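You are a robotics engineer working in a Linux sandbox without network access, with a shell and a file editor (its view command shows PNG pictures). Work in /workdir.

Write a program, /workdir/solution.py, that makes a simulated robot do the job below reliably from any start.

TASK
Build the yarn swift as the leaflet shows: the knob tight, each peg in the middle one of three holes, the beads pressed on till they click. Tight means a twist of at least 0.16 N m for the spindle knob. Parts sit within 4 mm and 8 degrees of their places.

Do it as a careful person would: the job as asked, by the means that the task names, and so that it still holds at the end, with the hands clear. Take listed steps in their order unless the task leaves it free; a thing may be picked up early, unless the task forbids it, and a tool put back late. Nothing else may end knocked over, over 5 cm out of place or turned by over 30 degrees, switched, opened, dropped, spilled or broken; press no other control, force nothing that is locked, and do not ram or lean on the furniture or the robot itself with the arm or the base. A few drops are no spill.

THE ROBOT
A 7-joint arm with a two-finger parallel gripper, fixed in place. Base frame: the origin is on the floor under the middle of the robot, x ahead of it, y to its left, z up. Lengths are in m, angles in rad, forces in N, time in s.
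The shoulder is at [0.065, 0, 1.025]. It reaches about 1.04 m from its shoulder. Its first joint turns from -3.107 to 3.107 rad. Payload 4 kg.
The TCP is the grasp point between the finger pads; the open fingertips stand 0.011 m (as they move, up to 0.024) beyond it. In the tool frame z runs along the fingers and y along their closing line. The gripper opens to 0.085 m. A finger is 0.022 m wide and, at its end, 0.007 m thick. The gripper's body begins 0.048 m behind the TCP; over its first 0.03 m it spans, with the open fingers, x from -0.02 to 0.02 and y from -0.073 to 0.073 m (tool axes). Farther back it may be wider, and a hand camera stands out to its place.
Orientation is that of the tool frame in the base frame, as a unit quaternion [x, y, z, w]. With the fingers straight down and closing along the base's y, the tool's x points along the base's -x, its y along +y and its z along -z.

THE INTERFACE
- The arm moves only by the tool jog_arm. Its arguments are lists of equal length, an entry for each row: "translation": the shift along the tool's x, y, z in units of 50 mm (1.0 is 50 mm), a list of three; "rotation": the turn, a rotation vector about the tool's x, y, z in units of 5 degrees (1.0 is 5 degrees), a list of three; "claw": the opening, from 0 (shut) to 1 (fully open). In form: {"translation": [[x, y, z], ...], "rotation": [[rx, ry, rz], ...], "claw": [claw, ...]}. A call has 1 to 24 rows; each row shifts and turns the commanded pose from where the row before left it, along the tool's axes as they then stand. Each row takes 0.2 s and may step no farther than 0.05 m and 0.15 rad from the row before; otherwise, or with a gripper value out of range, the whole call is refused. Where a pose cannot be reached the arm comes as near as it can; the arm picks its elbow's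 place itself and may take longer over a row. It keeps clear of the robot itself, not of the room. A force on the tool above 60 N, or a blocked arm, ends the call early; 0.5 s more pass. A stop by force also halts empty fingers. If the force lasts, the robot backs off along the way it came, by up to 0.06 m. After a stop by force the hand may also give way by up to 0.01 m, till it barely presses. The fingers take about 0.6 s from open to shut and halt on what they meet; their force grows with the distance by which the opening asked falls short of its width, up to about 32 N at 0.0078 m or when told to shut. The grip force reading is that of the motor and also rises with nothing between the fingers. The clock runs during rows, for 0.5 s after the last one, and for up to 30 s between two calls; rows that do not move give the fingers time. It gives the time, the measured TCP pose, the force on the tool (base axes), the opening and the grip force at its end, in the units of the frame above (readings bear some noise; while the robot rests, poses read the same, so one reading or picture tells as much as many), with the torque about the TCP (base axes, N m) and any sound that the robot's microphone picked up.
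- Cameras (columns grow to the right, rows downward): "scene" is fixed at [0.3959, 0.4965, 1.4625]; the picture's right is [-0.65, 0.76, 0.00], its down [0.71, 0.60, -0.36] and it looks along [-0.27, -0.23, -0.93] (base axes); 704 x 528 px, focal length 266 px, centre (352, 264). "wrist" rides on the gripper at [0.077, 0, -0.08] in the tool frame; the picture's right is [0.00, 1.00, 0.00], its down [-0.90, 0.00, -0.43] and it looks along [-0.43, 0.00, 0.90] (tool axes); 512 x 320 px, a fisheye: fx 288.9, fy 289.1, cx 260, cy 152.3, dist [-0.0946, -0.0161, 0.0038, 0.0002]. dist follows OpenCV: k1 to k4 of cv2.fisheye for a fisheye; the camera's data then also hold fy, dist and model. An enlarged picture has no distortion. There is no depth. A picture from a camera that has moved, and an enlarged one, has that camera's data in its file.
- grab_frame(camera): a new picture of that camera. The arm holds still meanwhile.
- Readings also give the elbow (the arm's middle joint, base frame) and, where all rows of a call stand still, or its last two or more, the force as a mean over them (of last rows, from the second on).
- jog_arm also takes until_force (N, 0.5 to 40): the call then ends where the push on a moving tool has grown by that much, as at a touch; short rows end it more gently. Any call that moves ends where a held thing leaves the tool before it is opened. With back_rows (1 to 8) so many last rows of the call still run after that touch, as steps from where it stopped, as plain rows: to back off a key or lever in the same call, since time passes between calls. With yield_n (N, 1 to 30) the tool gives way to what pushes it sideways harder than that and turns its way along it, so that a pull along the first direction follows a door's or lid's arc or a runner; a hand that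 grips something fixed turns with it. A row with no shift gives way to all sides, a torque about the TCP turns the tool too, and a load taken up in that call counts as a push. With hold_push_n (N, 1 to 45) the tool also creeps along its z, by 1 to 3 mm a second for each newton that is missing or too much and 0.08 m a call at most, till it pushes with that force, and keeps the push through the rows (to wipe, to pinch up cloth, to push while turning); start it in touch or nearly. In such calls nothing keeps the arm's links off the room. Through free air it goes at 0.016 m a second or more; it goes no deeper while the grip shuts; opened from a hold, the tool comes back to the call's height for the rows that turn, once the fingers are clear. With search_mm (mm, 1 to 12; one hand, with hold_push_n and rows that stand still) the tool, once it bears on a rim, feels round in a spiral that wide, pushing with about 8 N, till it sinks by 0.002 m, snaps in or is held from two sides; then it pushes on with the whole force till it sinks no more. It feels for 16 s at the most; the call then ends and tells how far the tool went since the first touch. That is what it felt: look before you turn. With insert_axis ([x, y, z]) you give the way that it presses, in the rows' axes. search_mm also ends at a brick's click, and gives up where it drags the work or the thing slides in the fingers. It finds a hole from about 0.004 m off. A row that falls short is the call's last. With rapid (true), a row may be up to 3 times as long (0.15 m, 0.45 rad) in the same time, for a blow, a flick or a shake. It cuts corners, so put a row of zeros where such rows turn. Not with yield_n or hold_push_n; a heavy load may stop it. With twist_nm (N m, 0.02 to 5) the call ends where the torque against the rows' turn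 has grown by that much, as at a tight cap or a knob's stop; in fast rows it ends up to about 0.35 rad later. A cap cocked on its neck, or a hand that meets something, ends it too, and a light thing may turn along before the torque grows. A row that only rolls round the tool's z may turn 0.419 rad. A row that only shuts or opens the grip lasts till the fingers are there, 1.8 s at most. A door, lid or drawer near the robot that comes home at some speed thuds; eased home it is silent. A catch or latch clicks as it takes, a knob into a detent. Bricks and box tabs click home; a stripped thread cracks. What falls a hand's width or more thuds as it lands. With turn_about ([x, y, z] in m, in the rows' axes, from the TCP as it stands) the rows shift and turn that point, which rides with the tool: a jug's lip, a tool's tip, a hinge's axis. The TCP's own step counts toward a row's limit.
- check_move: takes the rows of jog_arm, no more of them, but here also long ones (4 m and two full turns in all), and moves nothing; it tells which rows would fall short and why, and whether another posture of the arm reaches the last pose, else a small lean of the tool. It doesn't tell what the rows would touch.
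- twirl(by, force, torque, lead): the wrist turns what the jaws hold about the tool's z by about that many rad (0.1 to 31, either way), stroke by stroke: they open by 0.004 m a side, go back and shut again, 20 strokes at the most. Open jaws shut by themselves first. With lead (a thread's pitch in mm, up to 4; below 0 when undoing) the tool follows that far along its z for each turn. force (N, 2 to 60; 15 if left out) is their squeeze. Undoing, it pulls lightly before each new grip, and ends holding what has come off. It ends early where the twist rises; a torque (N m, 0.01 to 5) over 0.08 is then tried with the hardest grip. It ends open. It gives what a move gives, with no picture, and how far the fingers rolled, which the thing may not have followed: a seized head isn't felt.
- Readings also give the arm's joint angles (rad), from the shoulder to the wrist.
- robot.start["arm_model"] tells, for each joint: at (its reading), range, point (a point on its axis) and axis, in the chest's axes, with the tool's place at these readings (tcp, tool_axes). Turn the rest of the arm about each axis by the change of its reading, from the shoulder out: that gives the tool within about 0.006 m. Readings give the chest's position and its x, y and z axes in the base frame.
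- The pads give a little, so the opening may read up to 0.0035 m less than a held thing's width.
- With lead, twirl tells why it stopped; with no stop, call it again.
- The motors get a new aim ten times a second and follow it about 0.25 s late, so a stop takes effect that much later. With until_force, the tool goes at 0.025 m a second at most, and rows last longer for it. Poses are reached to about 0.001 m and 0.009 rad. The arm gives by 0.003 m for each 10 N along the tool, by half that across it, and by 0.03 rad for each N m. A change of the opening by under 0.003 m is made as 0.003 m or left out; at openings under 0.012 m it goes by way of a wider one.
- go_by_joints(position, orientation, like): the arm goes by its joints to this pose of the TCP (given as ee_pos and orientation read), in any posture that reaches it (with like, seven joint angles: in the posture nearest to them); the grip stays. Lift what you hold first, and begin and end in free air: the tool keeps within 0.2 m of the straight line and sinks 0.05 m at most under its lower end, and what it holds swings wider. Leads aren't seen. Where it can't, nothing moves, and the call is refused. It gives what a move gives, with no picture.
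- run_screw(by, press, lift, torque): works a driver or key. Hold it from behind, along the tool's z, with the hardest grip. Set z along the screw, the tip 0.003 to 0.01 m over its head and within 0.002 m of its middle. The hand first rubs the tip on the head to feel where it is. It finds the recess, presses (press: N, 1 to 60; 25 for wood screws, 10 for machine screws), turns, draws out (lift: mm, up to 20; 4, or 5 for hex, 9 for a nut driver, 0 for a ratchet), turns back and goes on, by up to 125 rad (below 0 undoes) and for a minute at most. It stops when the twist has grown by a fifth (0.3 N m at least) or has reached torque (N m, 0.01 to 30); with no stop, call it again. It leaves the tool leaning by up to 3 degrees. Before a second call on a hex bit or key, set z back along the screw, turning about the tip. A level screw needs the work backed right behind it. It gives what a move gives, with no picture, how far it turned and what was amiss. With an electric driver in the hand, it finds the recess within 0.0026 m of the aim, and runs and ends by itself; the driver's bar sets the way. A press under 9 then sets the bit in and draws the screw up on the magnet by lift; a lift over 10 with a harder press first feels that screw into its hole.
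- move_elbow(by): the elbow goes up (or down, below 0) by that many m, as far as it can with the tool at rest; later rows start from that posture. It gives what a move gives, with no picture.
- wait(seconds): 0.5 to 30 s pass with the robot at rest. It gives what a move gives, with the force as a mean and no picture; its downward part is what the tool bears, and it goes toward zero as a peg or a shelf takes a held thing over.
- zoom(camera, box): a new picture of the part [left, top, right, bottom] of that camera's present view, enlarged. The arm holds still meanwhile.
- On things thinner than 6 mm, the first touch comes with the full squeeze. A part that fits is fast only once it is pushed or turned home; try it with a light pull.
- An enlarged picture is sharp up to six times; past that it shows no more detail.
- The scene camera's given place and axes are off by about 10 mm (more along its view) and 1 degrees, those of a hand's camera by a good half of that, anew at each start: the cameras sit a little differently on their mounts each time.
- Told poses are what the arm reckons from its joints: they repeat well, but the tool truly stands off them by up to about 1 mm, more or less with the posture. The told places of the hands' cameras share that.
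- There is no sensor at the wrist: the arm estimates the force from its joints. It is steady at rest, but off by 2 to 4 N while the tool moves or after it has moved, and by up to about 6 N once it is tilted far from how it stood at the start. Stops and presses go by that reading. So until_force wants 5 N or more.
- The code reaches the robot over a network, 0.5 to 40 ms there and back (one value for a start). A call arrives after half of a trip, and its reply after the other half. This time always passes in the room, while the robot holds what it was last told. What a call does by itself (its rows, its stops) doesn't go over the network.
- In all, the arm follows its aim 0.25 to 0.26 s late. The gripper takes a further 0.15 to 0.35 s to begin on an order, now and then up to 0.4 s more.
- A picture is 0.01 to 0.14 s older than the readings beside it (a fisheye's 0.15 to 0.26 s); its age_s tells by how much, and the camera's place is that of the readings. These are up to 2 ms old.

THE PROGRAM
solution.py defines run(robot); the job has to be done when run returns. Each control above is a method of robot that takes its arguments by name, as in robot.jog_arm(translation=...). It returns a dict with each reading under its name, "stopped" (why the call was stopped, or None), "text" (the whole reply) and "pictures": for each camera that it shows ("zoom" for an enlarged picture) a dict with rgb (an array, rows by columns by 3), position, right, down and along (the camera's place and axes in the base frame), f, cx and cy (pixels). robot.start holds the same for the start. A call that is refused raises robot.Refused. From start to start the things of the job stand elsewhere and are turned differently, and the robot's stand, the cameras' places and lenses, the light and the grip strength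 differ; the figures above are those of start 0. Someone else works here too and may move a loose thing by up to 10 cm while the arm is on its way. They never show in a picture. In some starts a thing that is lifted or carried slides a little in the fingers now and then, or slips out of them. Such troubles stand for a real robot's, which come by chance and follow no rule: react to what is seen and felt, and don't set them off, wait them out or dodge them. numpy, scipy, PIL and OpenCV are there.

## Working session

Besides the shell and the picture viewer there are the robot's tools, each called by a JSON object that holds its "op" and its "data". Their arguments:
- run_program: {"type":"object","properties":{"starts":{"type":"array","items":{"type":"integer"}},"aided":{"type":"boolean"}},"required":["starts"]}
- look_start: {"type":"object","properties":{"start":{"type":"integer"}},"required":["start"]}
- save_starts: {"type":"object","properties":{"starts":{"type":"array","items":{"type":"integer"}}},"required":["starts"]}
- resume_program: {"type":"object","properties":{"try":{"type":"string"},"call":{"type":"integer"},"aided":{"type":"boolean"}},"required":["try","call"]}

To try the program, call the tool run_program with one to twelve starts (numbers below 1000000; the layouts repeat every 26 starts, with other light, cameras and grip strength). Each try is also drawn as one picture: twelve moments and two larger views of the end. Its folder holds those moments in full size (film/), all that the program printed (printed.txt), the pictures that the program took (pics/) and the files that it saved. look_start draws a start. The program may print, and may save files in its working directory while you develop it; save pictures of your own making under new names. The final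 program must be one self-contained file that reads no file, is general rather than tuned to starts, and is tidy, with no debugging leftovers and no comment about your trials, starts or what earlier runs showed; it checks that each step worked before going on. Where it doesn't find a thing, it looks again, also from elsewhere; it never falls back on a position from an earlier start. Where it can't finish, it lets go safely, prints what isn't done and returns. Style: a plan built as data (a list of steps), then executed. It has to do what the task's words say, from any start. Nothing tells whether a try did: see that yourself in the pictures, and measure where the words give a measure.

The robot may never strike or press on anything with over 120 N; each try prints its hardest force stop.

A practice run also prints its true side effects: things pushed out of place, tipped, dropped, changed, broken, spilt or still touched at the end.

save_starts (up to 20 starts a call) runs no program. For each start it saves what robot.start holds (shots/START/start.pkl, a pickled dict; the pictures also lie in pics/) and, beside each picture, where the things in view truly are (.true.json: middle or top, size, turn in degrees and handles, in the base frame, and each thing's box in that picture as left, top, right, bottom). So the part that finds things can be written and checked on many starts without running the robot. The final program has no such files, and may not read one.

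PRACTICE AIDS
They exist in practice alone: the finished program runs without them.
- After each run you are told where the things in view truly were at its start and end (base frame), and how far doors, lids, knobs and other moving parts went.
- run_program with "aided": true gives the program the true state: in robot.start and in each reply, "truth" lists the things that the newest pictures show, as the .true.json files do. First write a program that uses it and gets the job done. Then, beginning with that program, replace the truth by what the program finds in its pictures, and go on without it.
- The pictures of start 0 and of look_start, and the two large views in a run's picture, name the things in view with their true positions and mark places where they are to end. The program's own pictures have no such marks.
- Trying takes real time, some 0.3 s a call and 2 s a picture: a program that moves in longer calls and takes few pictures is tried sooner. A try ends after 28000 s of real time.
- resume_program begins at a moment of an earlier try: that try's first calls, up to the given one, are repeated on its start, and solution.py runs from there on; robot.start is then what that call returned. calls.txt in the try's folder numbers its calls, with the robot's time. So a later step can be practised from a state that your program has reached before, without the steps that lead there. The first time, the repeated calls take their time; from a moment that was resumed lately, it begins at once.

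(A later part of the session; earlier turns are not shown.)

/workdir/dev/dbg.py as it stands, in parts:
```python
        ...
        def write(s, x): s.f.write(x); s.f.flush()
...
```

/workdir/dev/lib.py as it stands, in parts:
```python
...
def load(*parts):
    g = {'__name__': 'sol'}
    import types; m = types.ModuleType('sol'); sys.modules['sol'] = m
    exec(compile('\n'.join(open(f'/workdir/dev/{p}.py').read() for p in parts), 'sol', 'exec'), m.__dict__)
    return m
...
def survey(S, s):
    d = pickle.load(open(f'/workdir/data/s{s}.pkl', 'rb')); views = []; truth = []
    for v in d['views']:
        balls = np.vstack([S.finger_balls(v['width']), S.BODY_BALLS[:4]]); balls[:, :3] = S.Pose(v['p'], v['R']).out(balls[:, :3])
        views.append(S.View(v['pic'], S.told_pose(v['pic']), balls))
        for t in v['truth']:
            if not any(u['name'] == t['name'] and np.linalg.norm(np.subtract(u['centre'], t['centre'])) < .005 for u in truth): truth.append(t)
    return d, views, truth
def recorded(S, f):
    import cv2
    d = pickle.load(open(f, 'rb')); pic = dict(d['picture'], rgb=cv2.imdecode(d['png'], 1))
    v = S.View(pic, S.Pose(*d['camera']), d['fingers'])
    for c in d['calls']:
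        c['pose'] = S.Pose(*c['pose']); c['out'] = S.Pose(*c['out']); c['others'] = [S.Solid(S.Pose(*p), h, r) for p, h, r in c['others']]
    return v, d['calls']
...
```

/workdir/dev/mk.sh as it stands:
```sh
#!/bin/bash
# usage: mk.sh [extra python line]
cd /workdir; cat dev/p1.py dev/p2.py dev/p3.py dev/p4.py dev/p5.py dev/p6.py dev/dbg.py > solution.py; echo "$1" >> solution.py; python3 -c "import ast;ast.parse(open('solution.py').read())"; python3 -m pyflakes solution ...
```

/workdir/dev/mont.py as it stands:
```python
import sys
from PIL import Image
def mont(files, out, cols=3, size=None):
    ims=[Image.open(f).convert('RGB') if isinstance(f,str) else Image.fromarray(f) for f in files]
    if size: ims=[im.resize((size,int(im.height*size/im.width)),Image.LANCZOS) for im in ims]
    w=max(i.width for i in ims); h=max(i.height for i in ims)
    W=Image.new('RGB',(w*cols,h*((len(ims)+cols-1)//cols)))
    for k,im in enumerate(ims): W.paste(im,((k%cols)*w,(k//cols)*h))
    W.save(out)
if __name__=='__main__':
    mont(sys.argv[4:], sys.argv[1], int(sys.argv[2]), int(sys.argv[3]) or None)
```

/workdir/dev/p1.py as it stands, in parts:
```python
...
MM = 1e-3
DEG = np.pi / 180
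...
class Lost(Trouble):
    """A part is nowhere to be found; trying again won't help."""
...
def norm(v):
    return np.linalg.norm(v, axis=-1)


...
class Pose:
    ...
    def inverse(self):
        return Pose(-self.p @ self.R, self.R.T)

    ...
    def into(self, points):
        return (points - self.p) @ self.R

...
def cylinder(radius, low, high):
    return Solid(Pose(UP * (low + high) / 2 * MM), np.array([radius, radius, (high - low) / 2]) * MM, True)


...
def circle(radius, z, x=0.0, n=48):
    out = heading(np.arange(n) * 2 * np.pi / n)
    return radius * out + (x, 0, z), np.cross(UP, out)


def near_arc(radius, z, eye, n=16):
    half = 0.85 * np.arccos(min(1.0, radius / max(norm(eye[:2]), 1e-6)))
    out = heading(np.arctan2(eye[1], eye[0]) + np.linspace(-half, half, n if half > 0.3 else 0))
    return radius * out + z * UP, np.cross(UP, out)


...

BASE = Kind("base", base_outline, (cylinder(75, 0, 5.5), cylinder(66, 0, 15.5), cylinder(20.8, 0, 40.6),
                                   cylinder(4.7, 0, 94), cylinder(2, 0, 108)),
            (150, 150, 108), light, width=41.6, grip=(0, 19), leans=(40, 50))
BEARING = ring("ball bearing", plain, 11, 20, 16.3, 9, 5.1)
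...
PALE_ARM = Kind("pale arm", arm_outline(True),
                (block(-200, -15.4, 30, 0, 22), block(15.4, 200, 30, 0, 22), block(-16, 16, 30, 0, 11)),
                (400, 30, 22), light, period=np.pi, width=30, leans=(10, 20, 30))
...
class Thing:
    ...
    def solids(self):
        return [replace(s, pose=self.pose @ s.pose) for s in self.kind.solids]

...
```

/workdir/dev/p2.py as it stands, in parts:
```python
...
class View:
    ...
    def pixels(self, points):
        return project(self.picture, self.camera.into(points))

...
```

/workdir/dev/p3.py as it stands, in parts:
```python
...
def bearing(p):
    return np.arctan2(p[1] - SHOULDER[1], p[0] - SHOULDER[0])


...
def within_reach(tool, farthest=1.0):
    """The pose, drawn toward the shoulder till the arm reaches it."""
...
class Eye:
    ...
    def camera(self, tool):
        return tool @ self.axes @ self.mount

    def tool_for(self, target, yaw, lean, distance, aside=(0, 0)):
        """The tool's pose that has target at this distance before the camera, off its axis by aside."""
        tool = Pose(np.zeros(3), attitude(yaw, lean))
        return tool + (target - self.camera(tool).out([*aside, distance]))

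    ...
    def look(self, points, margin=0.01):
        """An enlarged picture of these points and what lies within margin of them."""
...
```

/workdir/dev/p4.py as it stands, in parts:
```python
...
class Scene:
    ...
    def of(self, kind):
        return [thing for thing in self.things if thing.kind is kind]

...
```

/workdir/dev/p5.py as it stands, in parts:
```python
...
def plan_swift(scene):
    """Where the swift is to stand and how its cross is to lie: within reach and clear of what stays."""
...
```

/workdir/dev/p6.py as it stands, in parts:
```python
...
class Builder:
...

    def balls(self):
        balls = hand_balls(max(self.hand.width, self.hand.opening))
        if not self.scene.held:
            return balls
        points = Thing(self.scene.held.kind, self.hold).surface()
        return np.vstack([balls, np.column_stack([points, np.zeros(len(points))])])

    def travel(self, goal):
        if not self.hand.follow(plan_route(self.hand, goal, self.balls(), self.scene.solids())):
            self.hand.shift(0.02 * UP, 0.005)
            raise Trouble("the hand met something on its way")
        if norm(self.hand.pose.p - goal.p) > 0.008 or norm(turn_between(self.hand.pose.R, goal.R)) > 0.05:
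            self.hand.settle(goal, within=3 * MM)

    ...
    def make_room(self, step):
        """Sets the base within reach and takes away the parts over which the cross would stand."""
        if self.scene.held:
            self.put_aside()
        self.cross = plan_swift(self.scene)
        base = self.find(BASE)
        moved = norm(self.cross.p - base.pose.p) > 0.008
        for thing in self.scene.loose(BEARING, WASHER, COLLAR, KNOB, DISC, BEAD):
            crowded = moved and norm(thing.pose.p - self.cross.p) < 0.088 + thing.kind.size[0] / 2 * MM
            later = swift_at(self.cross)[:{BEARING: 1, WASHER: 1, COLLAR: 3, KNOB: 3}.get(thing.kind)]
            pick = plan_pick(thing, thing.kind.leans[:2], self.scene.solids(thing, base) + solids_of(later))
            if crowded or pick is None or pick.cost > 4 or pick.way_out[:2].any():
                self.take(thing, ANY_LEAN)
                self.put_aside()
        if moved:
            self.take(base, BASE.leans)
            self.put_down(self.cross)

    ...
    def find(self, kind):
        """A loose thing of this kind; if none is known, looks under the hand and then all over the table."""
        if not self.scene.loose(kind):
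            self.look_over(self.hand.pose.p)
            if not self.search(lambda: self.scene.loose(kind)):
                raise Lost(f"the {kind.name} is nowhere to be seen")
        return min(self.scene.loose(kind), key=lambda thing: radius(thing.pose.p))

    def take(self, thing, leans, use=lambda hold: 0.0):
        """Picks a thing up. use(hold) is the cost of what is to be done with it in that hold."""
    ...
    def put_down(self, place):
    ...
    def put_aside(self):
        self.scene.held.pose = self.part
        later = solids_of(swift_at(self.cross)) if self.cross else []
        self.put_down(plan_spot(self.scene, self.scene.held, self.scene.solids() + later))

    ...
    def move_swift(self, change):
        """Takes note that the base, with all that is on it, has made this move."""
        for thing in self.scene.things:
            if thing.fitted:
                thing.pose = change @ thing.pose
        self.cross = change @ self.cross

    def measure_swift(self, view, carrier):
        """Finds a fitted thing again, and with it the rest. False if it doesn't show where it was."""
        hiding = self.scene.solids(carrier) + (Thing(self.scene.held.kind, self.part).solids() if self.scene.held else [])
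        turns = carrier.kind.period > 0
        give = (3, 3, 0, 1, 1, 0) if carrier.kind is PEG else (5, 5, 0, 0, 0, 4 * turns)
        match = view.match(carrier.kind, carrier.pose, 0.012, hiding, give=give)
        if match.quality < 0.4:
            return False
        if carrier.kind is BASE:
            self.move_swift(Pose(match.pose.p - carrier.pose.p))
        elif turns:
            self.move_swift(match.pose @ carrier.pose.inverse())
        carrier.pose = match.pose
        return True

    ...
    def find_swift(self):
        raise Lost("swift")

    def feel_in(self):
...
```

{"op": "run_program", "data": {"starts": [0,1,5]}}

```text
start 0: the program ran to its end; ended at 212 s after 188 calls; force stops 0; side effects: none; picture: runs/013_start0/film.png
truly, at the start (base frame, m): swift base middle [0.361, 0.499, 0.794], turned 44.0 degrees; ball bearing middle [0.427, 0.255, 0.745], turned 151.0 degrees; thrust washer middle [0.475, 0.172, 0.744], turned 26.0 degrees; brass collar middle [0.431, 0.381, 0.746], turned -102.0 degrees; pale arm middle [0.242, 0.42, 0.751], turned -42.0 degrees; dark arm middle [0.168, 0.381, 0.751], turned -42.0 degrees; yarn peg middle [0.571, 0.198, 0.795], turned 159.0 degrees; yarn rest disc middle [0.28, 0.619, 0.745], turned 57.0 degrees; yarn peg middle [0.589, 0.245, 0.795], turned 159.0 degrees; yarn rest disc middle [0.183, 0.705, 0.745], turned -26.0 degrees; yarn peg middle [0.618, 0.18, 0.795], turned 159.0 degrees; yarn rest disc middle [0.233, 0.546, 0.745], turned 42.0 degrees; yarn peg middle [0.636, 0.227, 0.795], turned 159.0 degrees; yarn rest disc middle [0.074, 0.616, 0.745], turned -55.0 degrees; spindle knob middle [0.485, 0.331, 0.749], turned -41.0 degrees; peg bead middle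 [0.154, 0.608, 0.75], turned 49.0 degrees
truly, at the end (base frame, m): swift base middle [0.361, 0.499, 0.794], turned 44.0 degrees; ball bearing middle [0.427, 0.255, 0.745], turned 151.0 degrees; thrust washer middle [0.475, 0.172, 0.744], turned 26.0 degrees; brass collar middle [0.431, 0.381, 0.746], turned -102.0 degrees; pale arm middle [0.242, 0.42, 0.751], turned -42.0 degrees; dark arm middle [0.168, 0.381, 0.751], turned -42.0 degrees; yarn peg middle [0.571, 0.198, 0.795], turned 159.0 degrees; yarn rest disc middle [0.28, 0.619, 0.745], turned 57.0 degrees; yarn peg middle [0.589, 0.245, 0.795], turned 159.0 degrees; yarn rest disc middle [0.183, 0.705, 0.745], turned -26.0 degrees; yarn peg middle [0.618, 0.18, 0.795], turned 159.0 degrees; yarn rest disc middle [-0.006, 0.665, 0.745], turned 65.0 degrees; yarn peg middle [0.636, 0.227, 0.795], turned 159.0 degrees; yarn rest disc middle [0.074, 0.616, 0.745], turned -55.0 degrees; spindle knob middle [0.485, 0.331, 0.749], turned -41.0 degrees; peg bead middle [0.154, 0.608, 0.75], turned 49.0 degrees
Stopped at 'make room round the base': dev stop.

start 1: the program ran to its end; ended at 382 s after 294 calls; force stops 0; side effects: none; picture: runs/013_start1/film.png
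truly, at the start (base frame, m): swift base middle [0.504, 0.515, 0.794], turned -47.0 degrees; ball bearing middle [0.67, 0.431, 0.745], turned -62.0 degrees; thrust washer middle [0.796, 0.108, 0.744], turned -116.0 degrees; brass collar middle [0.71, 0.258, 0.746], turned -153.0 degrees; pale arm middle [0.411, 0.383, 0.751], turned -50.0 degrees; dark arm middle [0.308, 0.359, 0.751], turned -41.0 degrees; yarn peg middle [0.547, 0.106, 0.795], turned 157.0 degrees; yarn rest disc middle [0.055, 0.641, 0.745], turned -79.0 degrees; yarn peg middle [0.566, 0.152, 0.795], turned 157.0 degrees; yarn rest disc middle [0.372, 0.676, 0.745], turned -34.0 degrees; yarn peg middle [0.593, 0.087, 0.795], turned 157.0 degrees; yarn rest disc middle [0.265, 0.845, 0.745], turned -80.0 degrees; yarn peg middle [0.612, 0.133, 0.795], turned 157.0 degrees; yarn rest disc middle [0.43, 0.627, 0.745], turned -44.0 degrees; spindle knob middle [0.619, 0.352, 0.749], turned 80.0 degrees; peg bead middle [0.356, 0.564, 0.75], turned -90.0 degrees
truly, at the end (base frame, m): swift base middle [0.501, 0.441, 0.794], turned -45.0 degrees; ball bearing middle [0.67, 0.431, 0.745], turned -62.0 degrees; thrust washer middle [0.796, 0.108, 0.744], turned -116.0 degrees; brass collar middle [0.71, 0.258, 0.746], turned -153.0 degrees; pale arm middle [0.411, 0.383, 0.751], turned -50.0 degrees; dark arm middle [0.308, 0.359, 0.751], turned -41.0 degrees; yarn peg middle [0.547, 0.106, 0.795], turned 157.0 degrees; yarn rest disc middle [0.055, 0.641, 0.745], turned -79.0 degrees; yarn peg middle [0.566, 0.152, 0.795], turned 157.0 degrees; yarn rest disc middle [0.372, 0.676, 0.745], turned -34.0 degrees; yarn peg middle [0.593, 0.087, 0.795], turned 157.0 degrees; yarn rest disc middle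 [0.265, 0.845, 0.745], turned -80.0 degrees; yarn peg middle [0.612, 0.133, 0.795], turned 157.0 degrees; yarn rest disc middle [0.43, 0.627, 0.745], turned -44.0 degrees; spindle knob middle [0.619, 0.352, 0.749], turned 80.0 degrees; peg bead middle [0.356, 0.564, 0.75], turned -90.0 degrees
make room round the base: the hand doesn't get to its place; trying again
make room round the base: the hand doesn't get to its place; trying again
make room round the base: the hand doesn't get to its place; trying again
make room round the base: the hand doesn't get to its place; trying again
make room round the base: the hand doesn't get to its place; trying again
make room round the base: the hand doesn't get to its place; trying again
make room round the base: the hand doesn't get to its place; trying again
Stopped at 'make room round the base': the base has been moved.

start 5: the program ran to its end; ended at 518 s after 372 calls; force stops 0; side effects: none; picture: runs/013_start5/film.png
truly, at the start (base frame, m): swift base middle [0.51, 0.534, 0.794], turned -38.0 degrees; ball bearing middle [0.674, -0.004, 0.745], turned -46.0 degrees; thrust washer middle [0.646, 0.362, 0.744], turned -140.0 degrees; brass collar middle [0.4, 0.376, 0.746], turned -79.0 degrees; pale arm middle [0.38, 0.291, 0.751], turned -46.0 degrees; dark arm middle [0.267, 0.281, 0.751], turned -47.0 degrees; yarn peg middle [0.626, 0.109, 0.795], turned 165.0 degrees; yarn rest disc middle [0.057, 0.69, 0.745], turned 163.0 degrees; yarn peg middle [0.639, 0.157, 0.795], turned 165.0 degrees; yarn rest disc middle [0.032, 0.577, 0.745], turned 176.0 degrees; yarn peg middle [0.675, 0.096, 0.795], turned 165.0 degrees; yarn rest disc middle [0.195, 0.742, 0.745], turned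 -173.0 degrees; yarn peg middle [0.688, 0.144, 0.795], turned 165.0 degrees; yarn rest disc middle [0.353, 0.506, 0.745], turned -141.0 degrees; spindle knob middle [0.591, 0.399, 0.749], turned 32.0 degrees; peg bead middle [0.471, 0.41, 0.75], turned 5.0 degrees
truly, at the end (base frame, m): swift base middle [0.509, 0.534, 0.794], turned -38.0 degrees; ball bearing middle [0.674, -0.004, 0.745], turned -46.0 degrees; thrust washer middle [0.646, 0.362, 0.744], turned -140.0 degrees; brass collar middle [0.4, 0.376, 0.746], turned -79.0 degrees; pale arm middle [0.38, 0.291, 0.751], turned -46.0 degrees; dark arm middle [0.267, 0.281, 0.751], turned -47.0 degrees; yarn peg middle [0.626, 0.109, 0.795], turned 165.0 degrees; yarn rest disc middle [0.057, 0.69, 0.745], turned 163.0 degrees; yarn peg middle [0.639, 0.157, 0.795], turned 165.0 degrees; yarn rest disc middle [0.032, 0.577, 0.745], turned 176.0 degrees; yarn peg middle [0.675, 0.096, 0.795], turned 165.0 degrees; yarn rest disc middle [0.195, 0.742, 0.745], turned -173.0 degrees; yarn peg middle [0.688, 0.144, 0.795], turned 165.0 degrees; yarn rest disc middle [0.266, 0.649, 0.745], turned -124.0 degrees; spindle knob middle [0.591, 0.399, 0.749], turned 32.0 degrees; peg bead middle [0.57, 0.328, 0.75], turned 8.0 degrees
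make room round the base: the hand doesn't get to its place; trying again
make room round the base: the hand doesn't get to its place; trying again
make room round the base: the hand doesn't get to its place; trying again
make room round the base: the hand doesn't get to its place; trying again
make room round the base: the hand doesn't get to its place; trying again
make room round the base: the hand doesn't get to its place; trying again
make room round the base: the hand doesn't get to its place; trying again
Stopped at 'make room round the base': the hand doesn't get to its place.
```

```bash
cd /workdir/runs; ls 013_start1 | head -5; cat > ../dev/cmp.py <<'EOF'
from lib import *
import glob
S = load('p1','p2','p3','p4','p5','p6'); from sol import *
for d in sys.argv[1:]:
    s = int(d.rstrip('/').split('start')[-1]) % 26
    _, _, truth = survey(S, s)
    f = glob.glob(d + '/**/things_find_parts.pkl', recursive=True)
    if not f: print(d, 'none'); continue
    out = []
    for n, p, R in pickle.load(open(f[0], 'rb')):
        c = [np.subtract(p, t['centre'])[:2]/MM for t in truth if t['name'].endswith(n)]
        if c:
            e = min(c, key=norm)
            if norm(e) < 30 or 'bead' not in n: out.append('%s %.1f' % (n.split()[-1], norm(e)))
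    print(s, ', '.join(out))
EOF
cd ../dev; python3 cmp.py ../runs/013_start{0,1,5}; f=$(find ../runs/013_start1 -name log.txt); grep -v THING $f | cut -c1-150 | sed -n '1,400p' | awk '/== make room/{p=1} p' | head -70
```

```text
calls.txt
film
film.png
log.txt
pics
0 arm 0.3, arm 0.8, disc 0.3, disc 0.4, bead 0.6, disc 0.7, disc 0.6, washer 0.3, bearing 0.5, knob 1.2, collar 0.3, base 0.3, peg 0.7, peg 0.6, peg 1.0, peg 1.0
1 arm 0.5, arm 0.7, disc 0.3, bead 1.0, base 1.8, collar 1.0, washer 0.7, knob 1.3, bearing 0.7, disc 1.3, disc 0.8, disc 1.8, peg 0.8, peg 1.3, peg 1.1, peg 1.5
5 arm 1.8, arm 1.1, disc 1.3, disc 0.6, collar 0.2, knob 1.9, bead 0.3, bearing 0.9, base 2.1, washer 0.6, disc 0.1, disc 0.5, peg 0.2, peg 0.4, peg 0.8, peg 1.0
== make room round the base  t=174
   v56 base q0.82 n177 at [504.05 516.33   0.56] d [-0.65 -0.32  0.56] rot [0. 0. 0.]
make room round the base: the hand doesn't get to its place; trying again
   v57 base q0.89 n177 at [503.59 516.02   0.36] d [-0.45 -0.29  0.36] rot [0. 0. 0.]
make room round the base: the hand doesn't get to its place; trying again
   v58 base q0.95 n176 at [503.84 516.1    0.48] d [0.24 0.09 0.48] rot [0. 0. 0.]
make room round the base: the hand doesn't get to its place; trying again
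   v59 base q0.91 n198 at [503.79 516.11   0.06] d [-0.05  0.01  0.06] rot [0. 0. 0.]
   t281.3 [499.4 507.1  45.4] F [-1.2  0.1 -0.5] M [-0.19, -0.02, -0.09] w53.1 stopped in row 3: the held thing left the tool; the commanded pose is  
make room round the base: the hand doesn't get to its place; trying again
   v60 base q0.95 n194 at [503.98 516.     0.34] d [ 0.19 -0.12  0.34] rot [0. 0. 0.]
   t302.8 [496.  510.9  45.2] F [-2.4  0.9  1.5] M [-0.2, -0.05, -0.5] w52.8 stopped in row 1: the held thing left the tool; the commanded pose is  
make room round the base: the hand doesn't get to its place; trying again
   v61 base q0.87 n175 at [503.55 515.79   0.43] d [-0.49 -0.24  0.43] rot [0. 0. 0.]
make room round the base: the hand doesn't get to its place; trying again
   v62 base q0.90 n177 at [503.7  515.99   0.38] d [0.14 0.21 0.38] rot [0. 0. 0.]
make room round the base: the hand doesn't get to its place; trying again
   v63 base q0.93 n235 at [500.85 441.8   -0.64] d [-0.15 -1.2  -0.64] rot [0. 0. 0.]
Stopped at 'make room round the base': the base has been moved.
Not done: make room round the base; ball bearing on the spindle; thrust washer on the bearing; pale arm, notch up; dark arm across it, notch down; bra
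```

```bash
cd /workdir/runs; sed -n '165,215p' 013_start1/calls.txt | cut -c1-220
```

```text
165 165.6 s jog_arm
166 166.6 s wait
167 166.6 s grab_frame
168 167.8 s wait
169 167.8 s zoom
170 170.5 s jog_arm
171 171.5 s wait
172 171.5 s grab_frame
173 172.7 s wait
174 172.7 s zoom
175 174.2 s wait
176 174.3 s zoom
177 180.4 s jog_arm
178 181.4 s wait
179 181.4 s grab_frame
180 182.8 s jog_arm
181 185.9 s jog_arm
182 186.9 s wait
183 187.0 s zoom
184 188.5 s jog_arm
185 191.2 s jog_arm
186 192.3 s jog_arm
187 194.1 s jog_arm
188 196.1 s jog_arm
189 197.2 s jog_arm
190 198.4 s jog_arm
191 199.5 s jog_arm
192 200.7 s jog_arm
193 207.5 s jog_arm
194 209.0 s jog_arm
195 210.1 s wait
196 210.1 s grab_frame
197 211.4 s jog_arm
198 214.6 s jog_arm
199 215.6 s wait
200 215.6 s zoom
201 217.1 s jog_arm
202 219.9 s jog_arm
203 221.1 s jog_arm
204 222.2 s jog_arm
205 223.9 s jog_arm
206 225.0 s jog_arm
207 226.1 s jog_arm
208 227.3 s jog_arm
209 228.4 s jog_arm
210 236.3 s jog_arm
211 237.9 s jog_arm
212 238.9 s wait
213 238.9 s grab_frame
214 240.3 s jog_arm
215 243.4 s jog_arm
```

View /workdir/runs/013_start1/film.png

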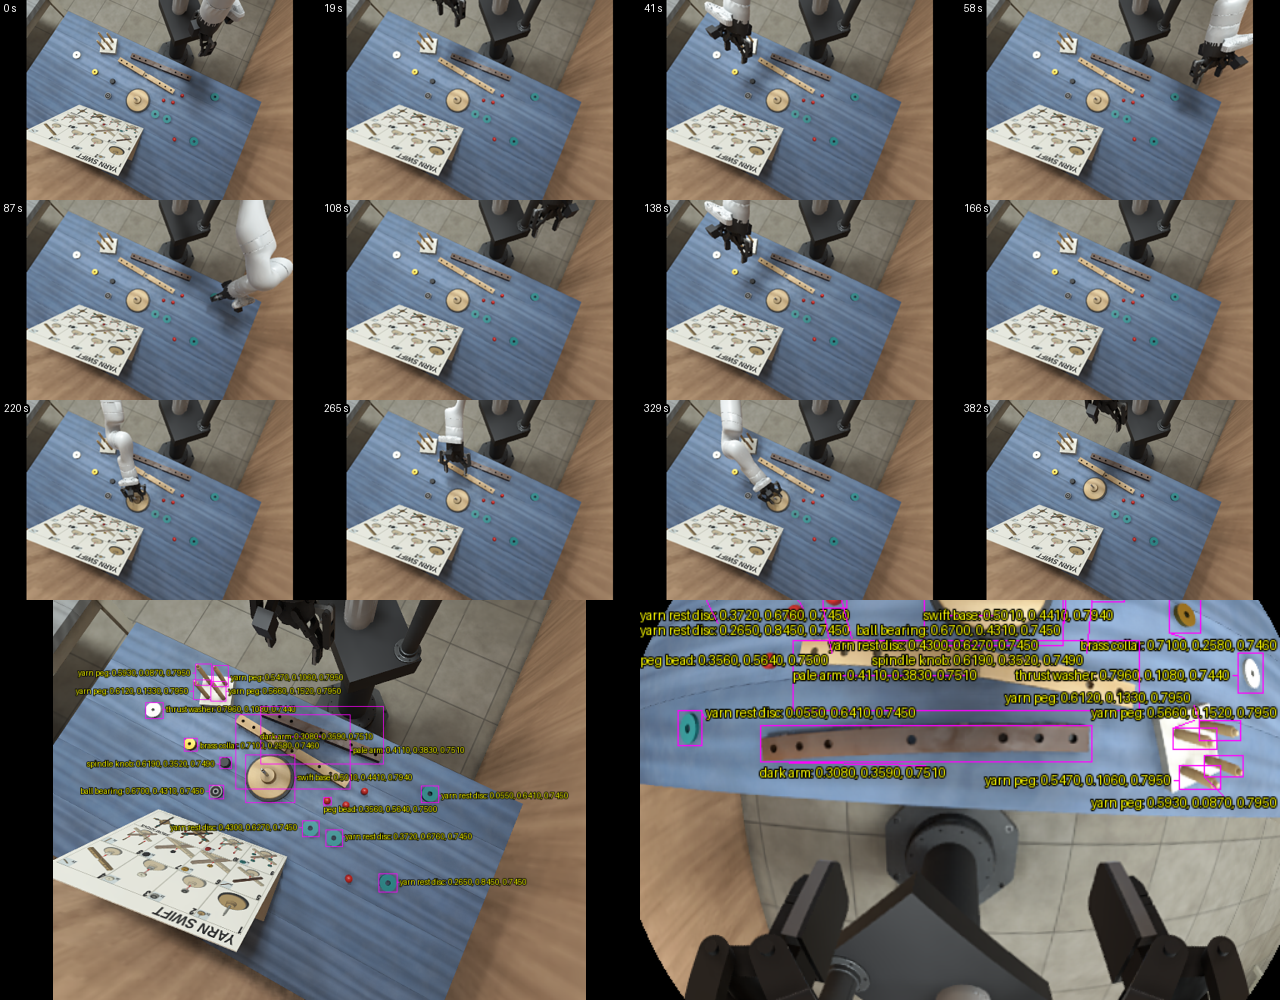

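```bash
cd /workdir/dev; cat mont.py | head -20; python3 - <<'EOF'
from mont import mont
import cv2, glob
print(sorted(glob.glob('../runs/013_start1/film/*')))
fs = ['../runs/013_start1/v056.jpg','../runs/013_start1/v059.jpg','../runs/013_start1/v063.jpg']
mont([cv2.imread(f)[...,::-1] for f in fs], '../tmp/m.png', 3, 600)
EOF
```

```text
import sys
from PIL import Image
def mont(files, out, cols=3, size=None):
    ims=[Image.open(f).convert('RGB') if isinstance(f,str) else Image.fromarray(f) for f in files]
    if size: ims=[im.resize((size,int(im.height*size/im.width)),Image.LANCZOS) for im in ims]
    w=max(i.width for i in ims); h=max(i.height for i in ims)
    W=Image.new('RGB',(w*cols,h*((len(ims)+cols-1)//cols)))
    for k,im in enumerate(ims): W.paste(im,((k%cols)*w,(k//cols)*h))
    W.save(out)
if __name__=='__main__':
    mont(sys.argv[4:], sys.argv[1], int(sys.argv[2]), int(sys.argv[3]) or None)
['../runs/013_start1/film/00_0s.png', '../runs/013_start1/film/01_19s.png', '../runs/013_start1/film/02_41s.png', '../runs/013_start1/film/03_58s.png', '../runs/013_start1/film/04_87s.png', '../runs/013_start1/film/05_108s.png', '../runs/013_start1/film/06_138s.png', '../runs/013_start1/film/07_166s.png', '../runs/013_start1/film/08_220s.png', '../runs/013_start1/film/09_265s.png', '../runs/013_start1/film/10_329s.png', '../runs/013_start1/film/11_382s.png']
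```

View /workdir/tmp/m.png

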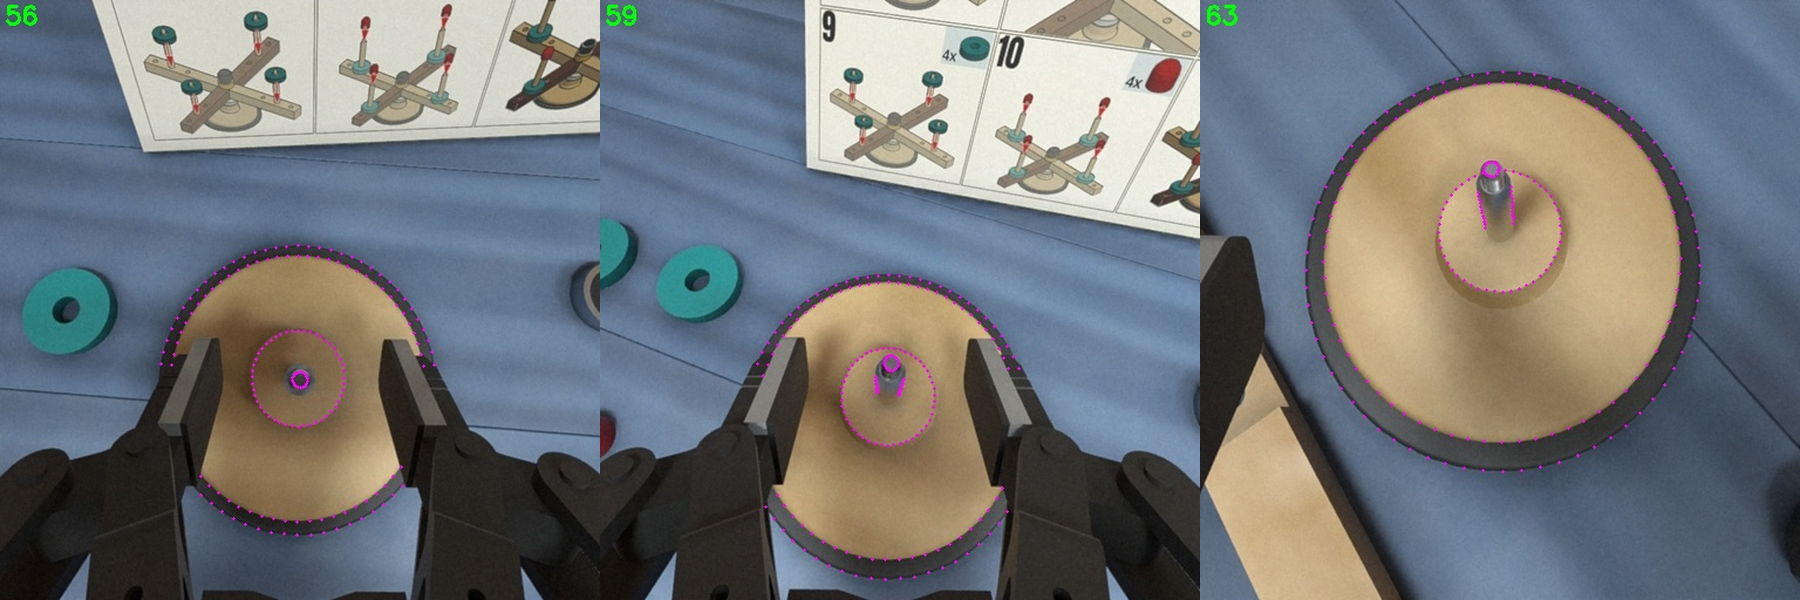

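```bash
cd /workdir/dev; cat > t12.py <<'EOF'
from lib import *
import glob, cv2
S = load('p1','p2','p3','p4','p5','p6'); from sol import *
ims=[]
for f in sorted(glob.glob('../runs/013_start[015]/v*.pkl')):
    v, calls = recorded(S, f)
    for c in calls:
        if c['kind']=='base' and c['q']>.75:
            e = c['out'].into(v.camera.p); el = np.degrees(np.arctan2(e[2], norm(e[:2])))
            if el < 72:
                print(f, el, norm(e))
                uv = v.pixels(c['out'].out([0,0,.035])); k=5; h=70
                im = cv2.resize(v.rgb, None, fx=k, fy=k, interpolation=cv2.INTER_CUBIC)
                for r,z,col in ((20.8,40.6,(255,0,255)),(22,30,(0,255,0)),(22,20,(0,0,255))):
                    for u in v.pixels(c['out'].out(near_arc(r,z,e/MM,8)[0]*MM)): cv2.circle(im, tuple(np.round((u+.5)*k-.5).astype(int).tolist()), 2, col, -1)
                x,y = (uv*k).astype(int); h=400
                ims.append(cv2.resize(im[max(y-h,0):y+h, max(x-h,0):x+h], (450,450)))
mont(ims[:8], '../tmp/m.png', 4)
EOF
python3 t12.py
```

```text
../runs/013_start0/v014.pkl 68.02471599527388 0.41346116226256024
../runs/013_start0/v042.pkl 67.75237147477273 0.41193507115925976
```

View /workdir/tmp/m.png

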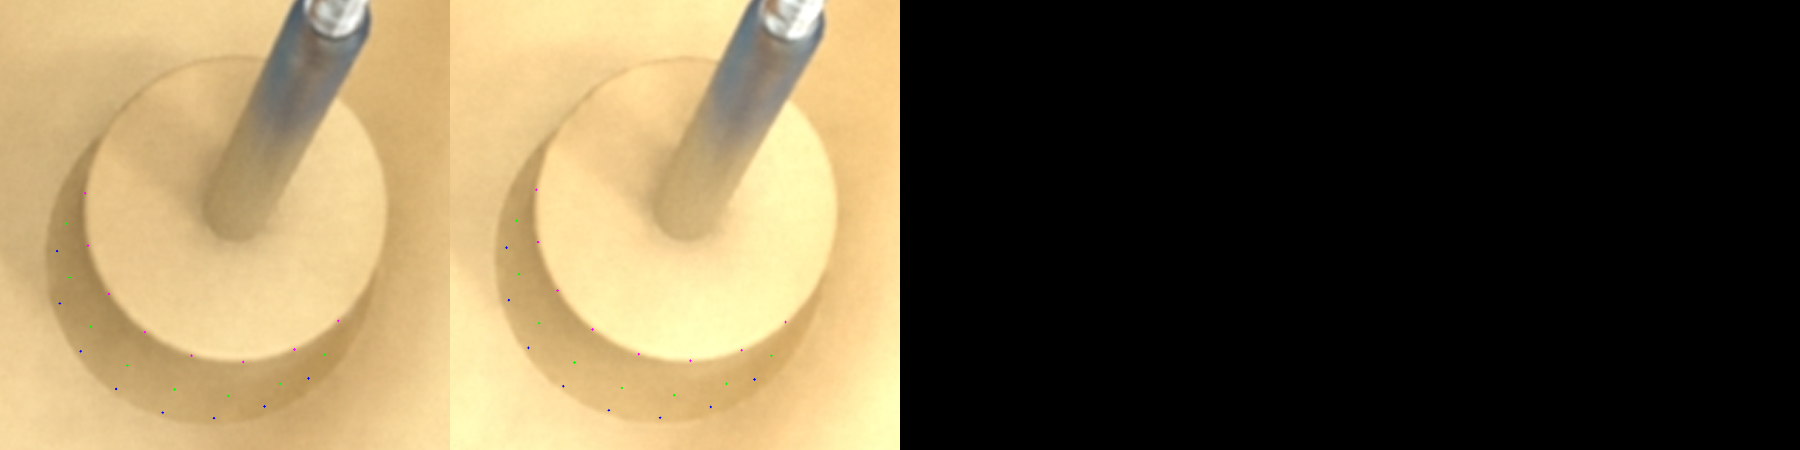

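```bash
cd /workdir/dev; python3 - <<'EOF'
import re
def sub(f, a, b):
    s = open(f).read(); assert s.count(a) == 1, (f, a, s.count(a)); open(f, 'w').write(s.replace(a, b))
sub('p1.py', '''cylinder(66, 0, 15.5), cylinder(20.8, 0, 40.6),
                                   cylinder(4.7, 0, 94), cylinder(2, 0, 108)),
            (150, 150, 108), light, width=41.6, grip=(0, 19), leans=(40, 50))''', '''cylinder(66, 0, 15.5), cylinder(42, 0, 23),
                                   cylinder(20.8, 0, 40.6), cylinder(4.7, 0, 94), cylinder(2, 0, 108)),
            (150, 150, 108), light, width=10, grip=(0, 55), leans=(25, 35))''')
sub('p6.py', '''        if self.scene.held:
            self.put_aside()
        self.cross = plan_swift(self.scene)
        base = self.find(BASE)
''', '''        if self.scene.held:
            self.put_aside()
        base = self.find(BASE)
        self.cross = plan_swift(self.scene)
''')
sub('p6.py', '''        self.scene.held.pose = self.part
        later =''', '''        if self.scene.held.kind is BASE:
            return self.put_down(self.cross)
        self.scene.held.pose = self.part
        later =''')
sub('p6.py', '''            self.take(base, BASE.leans)
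            self.put_down(self.cross)''', '''            self.take(base, BASE.leans)
            self.put_aside()''')
sub('p6.py', '''        raise Lost("swift")
''', '''        """Looks from higher up for where the base has gone and how the cross has turned."""
        base = self.scene.of(BASE)[0]
        for by in np.array([0, 40, -40]) * DEG:
            self.travel(within_reach(self.eye.tool_for(base.pose.p, bearing(base.pose.p) + by, 20 * DEG, 0.42)))
            view = self.eye.look(base.pose.p, 0.2)
            match = view.match(BASE, base.pose, 0.11, self.in_hand())
            if match.quality > 0.35:
                self.move_swift(Pose(match.pose.p - base.pose.p))
                base.pose = match.pose
                for arm in [arm for arm in self.scene.of(PALE_ARM) if arm.fitted]:
                    match = view.match(PALE_ARM, arm.pose, 0.003, self.in_hand(), give=(2, 2, 0, 0, 0, 4),
                                       yaws=np.arange(-44, 45, 2) * DEG)
                    self.move_swift(match.pose @ arm.pose.inverse())
                return
        raise Lost("the base is nowhere to be seen")
''')
sub('p6.py', '''    def balls(self):
''', '''    def in_hand(self):
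        return Thing(self.scene.held.kind, self.part).solids() if self.scene.held else []

    def balls(self):
''')
sub('p6.py', '''self.scene.solids(carrier) + (Thing(self.scene.held.kind, self.part).solids() if self.scene.held else [])''', '''self.scene.solids(carrier) + self.in_hand()''')
EOF
cat > sub.py <<'EOF'
def sub(f, a, b):
    s = open('/workdir/dev/' + f).read(); assert s.count(a) == 1, (f, a, s.count(a)); open('/workdir/dev/' + f, 'w').write(s.replace(a, b))
EOF
./mk.sh "_LOG['verbose']=True"
```

```text
(no output)
```

{"op": "run_program", "data": {"starts": [0,1,5,6]}}

```text
start 0: the program ran to its end; ended at 500 s after 332 calls; force stops 0; side effects: none; picture: runs/014_start0/film.png
truly, at the start (base frame, m): swift base middle [0.361, 0.499, 0.794], turned 44.0 degrees; ball bearing middle [0.427, 0.255, 0.745], turned 151.0 degrees; thrust washer middle [0.475, 0.172, 0.744], turned 26.0 degrees; brass collar middle [0.431, 0.381, 0.746], turned -102.0 degrees; pale arm middle [0.242, 0.42, 0.751], turned -42.0 degrees; dark arm middle [0.168, 0.381, 0.751], turned -42.0 degrees; yarn peg middle [0.571, 0.198, 0.795], turned 159.0 degrees; yarn rest disc middle [0.28, 0.619, 0.745], turned 57.0 degrees; yarn peg middle [0.589, 0.245, 0.795], turned 159.0 degrees; yarn rest disc middle [0.183, 0.705, 0.745], turned -26.0 degrees; yarn peg middle [0.618, 0.18, 0.795], turned 159.0 degrees; yarn rest disc middle [0.233, 0.546, 0.745], turned 42.0 degrees; yarn peg middle [0.636, 0.227, 0.795], turned 159.0 degrees; yarn rest disc middle [0.074, 0.616, 0.745], turned -55.0 degrees; spindle knob middle [0.485, 0.331, 0.749], turned -41.0 degrees; peg bead middle [0.154, 0.608, 0.75], turned 49.0 degrees
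truly, at the end (base frame, m): swift base middle [0.354, 0.489, 0.794], turned 44.0 degrees; ball bearing middle [0.539, 0.392, 0.745], turned -156.0 degrees; thrust washer middle [0.475, 0.172, 0.744], turned 26.0 degrees; brass collar middle [0.431, 0.381, 0.746], turned -102.0 degrees; pale arm middle [0.242, 0.42, 0.751], turned -42.0 degrees; dark arm middle [0.168, 0.381, 0.751], turned -42.0 degrees; yarn peg middle [0.571, 0.198, 0.795], turned 159.0 degrees; yarn rest disc middle [0.28, 0.619, 0.745], turned 57.0 degrees; yarn peg middle [0.589, 0.245, 0.795], turned 159.0 degrees; yarn rest disc middle [0.183, 0.705, 0.745], turned -26.0 degrees; yarn peg middle [0.618, 0.18, 0.795], turned 159.0 degrees; yarn rest disc middle [-0.006, 0.665, 0.745], turned 65.0 degrees; yarn peg middle [0.636, 0.227, 0.795], turned 159.0 degrees; yarn rest disc middle [0.074, 0.616, 0.745], turned -55.0 degrees; spindle knob middle [0.485, 0.331, 0.749], turned -41.0 degrees; peg bead middle [0.154, 0.608, 0.75], turned 49.0 degrees
ball bearing on the spindle: the ball bearing doesn't go on; trying again
ball bearing on the spindle: the ball bearing doesn't go on; trying again
ball bearing on the spindle: the ball bearing doesn't go on; trying again
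ball bearing on the spindle: the ball bearing doesn't go on; trying again
ball bearing on the spindle: the ball bearing doesn't go on; trying again
ball bearing on the spindle: the ball bearing doesn't go on; trying again
ball bearing on the spindle: the ball bearing doesn't go on; trying again
Stopped at 'ball bearing on the spindle': the ball bearing doesn't go on.

start 1: the program ran to its end; ended at 637 s after 458 calls; force stops 0; side effects: none; picture: runs/014_start1/film.png
truly, at the start (base frame, m): swift base middle [0.504, 0.515, 0.794], turned -47.0 degrees; ball bearing middle [0.67, 0.431, 0.745], turned -62.0 degrees; thrust washer middle [0.796, 0.108, 0.744], turned -116.0 degrees; brass collar middle [0.71, 0.258, 0.746], turned -153.0 degrees; pale arm middle [0.411, 0.383, 0.751], turned -50.0 degrees; dark arm middle [0.308, 0.359, 0.751], turned -41.0 degrees; yarn peg middle [0.547, 0.106, 0.795], turned 157.0 degrees; yarn rest disc middle [0.055, 0.641, 0.745], turned -79.0 degrees; yarn peg middle [0.566, 0.152, 0.795], turned 157.0 degrees; yarn rest disc middle [0.372, 0.676, 0.745], turned -34.0 degrees; yarn peg middle [0.593, 0.087, 0.795], turned 157.0 degrees; yarn rest disc middle [0.265, 0.845, 0.745], turned -80.0 degrees; yarn peg middle [0.612, 0.133, 0.795], turned 157.0 degrees; yarn rest disc middle [0.43, 0.627, 0.745], turned -44.0 degrees; spindle knob middle [0.619, 0.352, 0.749], turned 80.0 degrees; peg bead middle [0.356, 0.564, 0.75], turned -90.0 degrees
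truly, at the end (base frame, m): swift base middle [0.477, 0.505, 0.794], turned -25.0 degrees; brass collar middle [0.477, 0.505, 0.83], turned -124.0 degrees; pale arm middle [0.476, 0.505, 0.813], turned -173.0 degrees; dark arm middle [0.476, 0.505, 0.813], turned -84.0 degrees; yarn peg middle [0.547, 0.106, 0.795], turned 157.0 degrees; yarn rest disc middle [0.055, 0.641, 0.745], turned -79.0 degrees; yarn peg middle [0.566, 0.152, 0.795], turned 157.0 degrees; yarn rest disc middle [0.372, 0.676, 0.745], turned -34.0 degrees; yarn peg middle [0.593, 0.087, 0.795], turned 157.0 degrees; yarn rest disc middle [0.265, 0.845, 0.745], turned -80.0 degrees; yarn peg middle [0.612, 0.133, 0.795], turned 157.0 degrees; yarn rest disc middle [0.43, 0.626, 0.745], turned -45.0 degrees; spindle knob middle [0.577, 0.634, 0.757], turned 13.0 degrees; peg bead middle [0.356, 0.564, 0.75], turned -90.0 degrees; peg bead middle [0.239, 0.572, 0.75], turned -4.0 degrees; peg bead middle [0.306, 0.594, 0.75], turned -146.0 degrees
make room round the base: the part slipped out of the fingers; trying again
ball bearing on the spindle: the fingers missed the ball bearing; trying again
ball bearing on the spindle: the ball bearing has been moved; trying again
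knob, screwed tight: the spindle knob isn't where it was; trying again
knob, screwed tight: the knob doesn't get tight; trying again
Stopped at 'knob, screwed tight': the spindle knob is nowhere to be seen.

start 5: the program ran to its end; ended at 590 s after 389 calls; force stops 0; side effects: none; picture: runs/014_start5/film.png
truly, at the start (base frame, m): swift base middle [0.51, 0.534, 0.794], turned -38.0 degrees; ball bearing middle [0.674, -0.004, 0.745], turned -46.0 degrees; thrust washer middle [0.646, 0.362, 0.744], turned -140.0 degrees; brass collar middle [0.4, 0.376, 0.746], turned -79.0 degrees; pale arm middle [0.38, 0.291, 0.751], turned -46.0 degrees; dark arm middle [0.267, 0.281, 0.751], turned -47.0 degrees; yarn peg middle [0.626, 0.109, 0.795], turned 165.0 degrees; yarn rest disc middle [0.057, 0.69, 0.745], turned 163.0 degrees; yarn peg middle [0.639, 0.157, 0.795], turned 165.0 degrees; yarn rest disc middle [0.032, 0.577, 0.745], turned 176.0 degrees; yarn peg middle [0.675, 0.096, 0.795], turned 165.0 degrees; yarn rest disc middle [0.195, 0.742, 0.745], turned -173.0 degrees; yarn peg middle [0.688, 0.144, 0.795], turned 165.0 degrees; yarn rest disc middle [0.353, 0.506, 0.745], turned -141.0 degrees; spindle knob middle [0.591, 0.399, 0.749], turned 32.0 degrees; peg bead middle [0.471, 0.41, 0.75], turned 5.0 degrees
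truly, at the end (base frame, m): swift base middle [0.476, 0.517, 0.794], turned 6.0 degrees; ball bearing middle [0.554, 0.248, 0.745], turned -19.0 degrees; thrust washer middle [0.646, 0.362, 0.744], turned -140.0 degrees; brass collar middle [0.4, 0.376, 0.746], turned -79.0 degrees; pale arm middle [0.38, 0.291, 0.751], turned -46.0 degrees; dark arm middle [0.267, 0.281, 0.751], turned -47.0 degrees; yarn peg middle [0.626, 0.109, 0.795], turned 165.0 degrees; yarn rest disc middle [0.057, 0.69, 0.745], turned 163.0 degrees; yarn peg middle [0.639, 0.157, 0.795], turned 165.0 degrees; yarn rest disc middle [0.032, 0.577, 0.745], turned 176.0 degrees; yarn peg middle [0.675, 0.096, 0.795], turned 165.0 degrees; yarn rest disc middle [0.195, 0.742, 0.745], turned -173.0 degrees; yarn peg middle [0.688, 0.144, 0.795], turned 165.0 degrees; yarn rest disc middle [0.266, 0.649, 0.745], turned -125.0 degrees; spindle knob middle [0.591, 0.399, 0.749], turned 32.0 degrees; peg bead middle [0.571, 0.328, 0.75], turned 8.0 degrees
ball bearing on the spindle: the ball bearing doesn't go on; trying again
ball bearing on the spindle: the ball bearing doesn't go on; trying again
ball bearing on the spindle: the ball bearing doesn't go on; trying again
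ball bearing on the spindle: the ball bearing doesn't go on; trying again
ball bearing on the spindle: the ball bearing doesn't go on; trying again
ball bearing on the spindle: the ball bearing doesn't go on; trying again
ball bearing on the spindle: the ball bearing doesn't go on; trying again
Stopped at 'ball bearing on the spindle': the ball bearing doesn't go on.

start 6: the program ran to its end; ended at 1010 s after 779 calls; force stops 0; side effects: none; picture: runs/014_start6/film.png
truly, at the start (base frame, m): swift base middle [0.522, 0.51, 0.794], turned -135.0 degrees; ball bearing middle [0.734, 0.31, 0.745], turned 92.0 degrees; thrust washer middle [0.781, 0.155, 0.744], turned -133.0 degrees; brass collar middle [0.448, 0.383, 0.746], turned -68.0 degrees; pale arm middle [0.337, 0.395, 0.751], turned -47.0 degrees; dark arm middle [0.22, 0.389, 0.751], turned 136.0 degrees; yarn peg middle [0.55, 0.125, 0.795], turned 126.0 degrees; yarn rest disc middle [0.137, 0.57, 0.745], turned -86.0 degrees; yarn peg middle [0.591, 0.155, 0.795], turned 126.0 degrees; yarn rest disc middle [0.059, 0.755, 0.745], turned -108.0 degrees; yarn peg middle [0.58, 0.085, 0.795], turned 126.0 degrees; yarn rest disc middle [0.335, 0.608, 0.745], turned -57.0 degrees; yarn peg middle [0.62, 0.114, 0.795], turned 126.0 degrees; yarn rest disc middle [0.101, 0.674, 0.745], turned 174.0 degrees; spindle knob middle [0.528, 0.349, 0.749], turned 57.0 degrees; peg bead middle [0.368, 0.463, 0.75], turned -174.0 degrees
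truly, at the end (base frame, m): swift base middle [0.522, 0.51, 0.794], turned -135.0 degrees; thrust washer middle [0.523, 0.511, 0.797], turned -92.0 degrees; brass collar middle [0.522, 0.511, 0.83], turned -51.0 degrees; pale arm middle [0.523, 0.511, 0.813], turned 173.0 degrees; dark arm middle [0.523, 0.511, 0.813], turned 83.0 degrees; yarn peg middle [0.55, 0.125, 0.795], turned 126.0 degrees; yarn rest disc middle [0.137, 0.57, 0.745], turned -86.0 degrees; yarn peg middle [0.591, 0.155, 0.795], turned 126.0 degrees; yarn rest disc middle [0.059, 0.755, 0.745], turned -108.0 degrees; yarn peg middle [0.58, 0.085, 0.795], turned 126.0 degrees; yarn rest disc middle [0.335, 0.608, 0.745], turned -57.0 degrees; yarn peg middle [0.62, 0.114, 0.795], turned 126.0 degrees; yarn rest disc middle [0.101, 0.674, 0.745], turned 174.0 degrees; spindle knob middle [0.578, 0.598, 0.749], turned 158.0 degrees; peg bead middle [0.368, 0.463, 0.75], turned -174.0 degrees; peg bead middle [0.266, 0.66, 0.75], turned -20.0 degrees
knob, screwed tight: the knob doesn't get tight; trying again
knob, screwed tight: the fingers can't get at the spindle knob; trying again
knob, screwed tight: the fingers can't get at the spindle knob; trying again
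knob, screwed tight: the fingers can't get at the spindle knob; trying again
knob, screwed tight: the fingers can't get at the spindle knob; trying again
knob, screwed tight: the fingers can't get at the spindle knob; trying again
knob, screwed tight: the fingers can't get at the spindle knob; trying again
Stopped at 'knob, screwed tight': the fingers can't get at the spindle knob.
```

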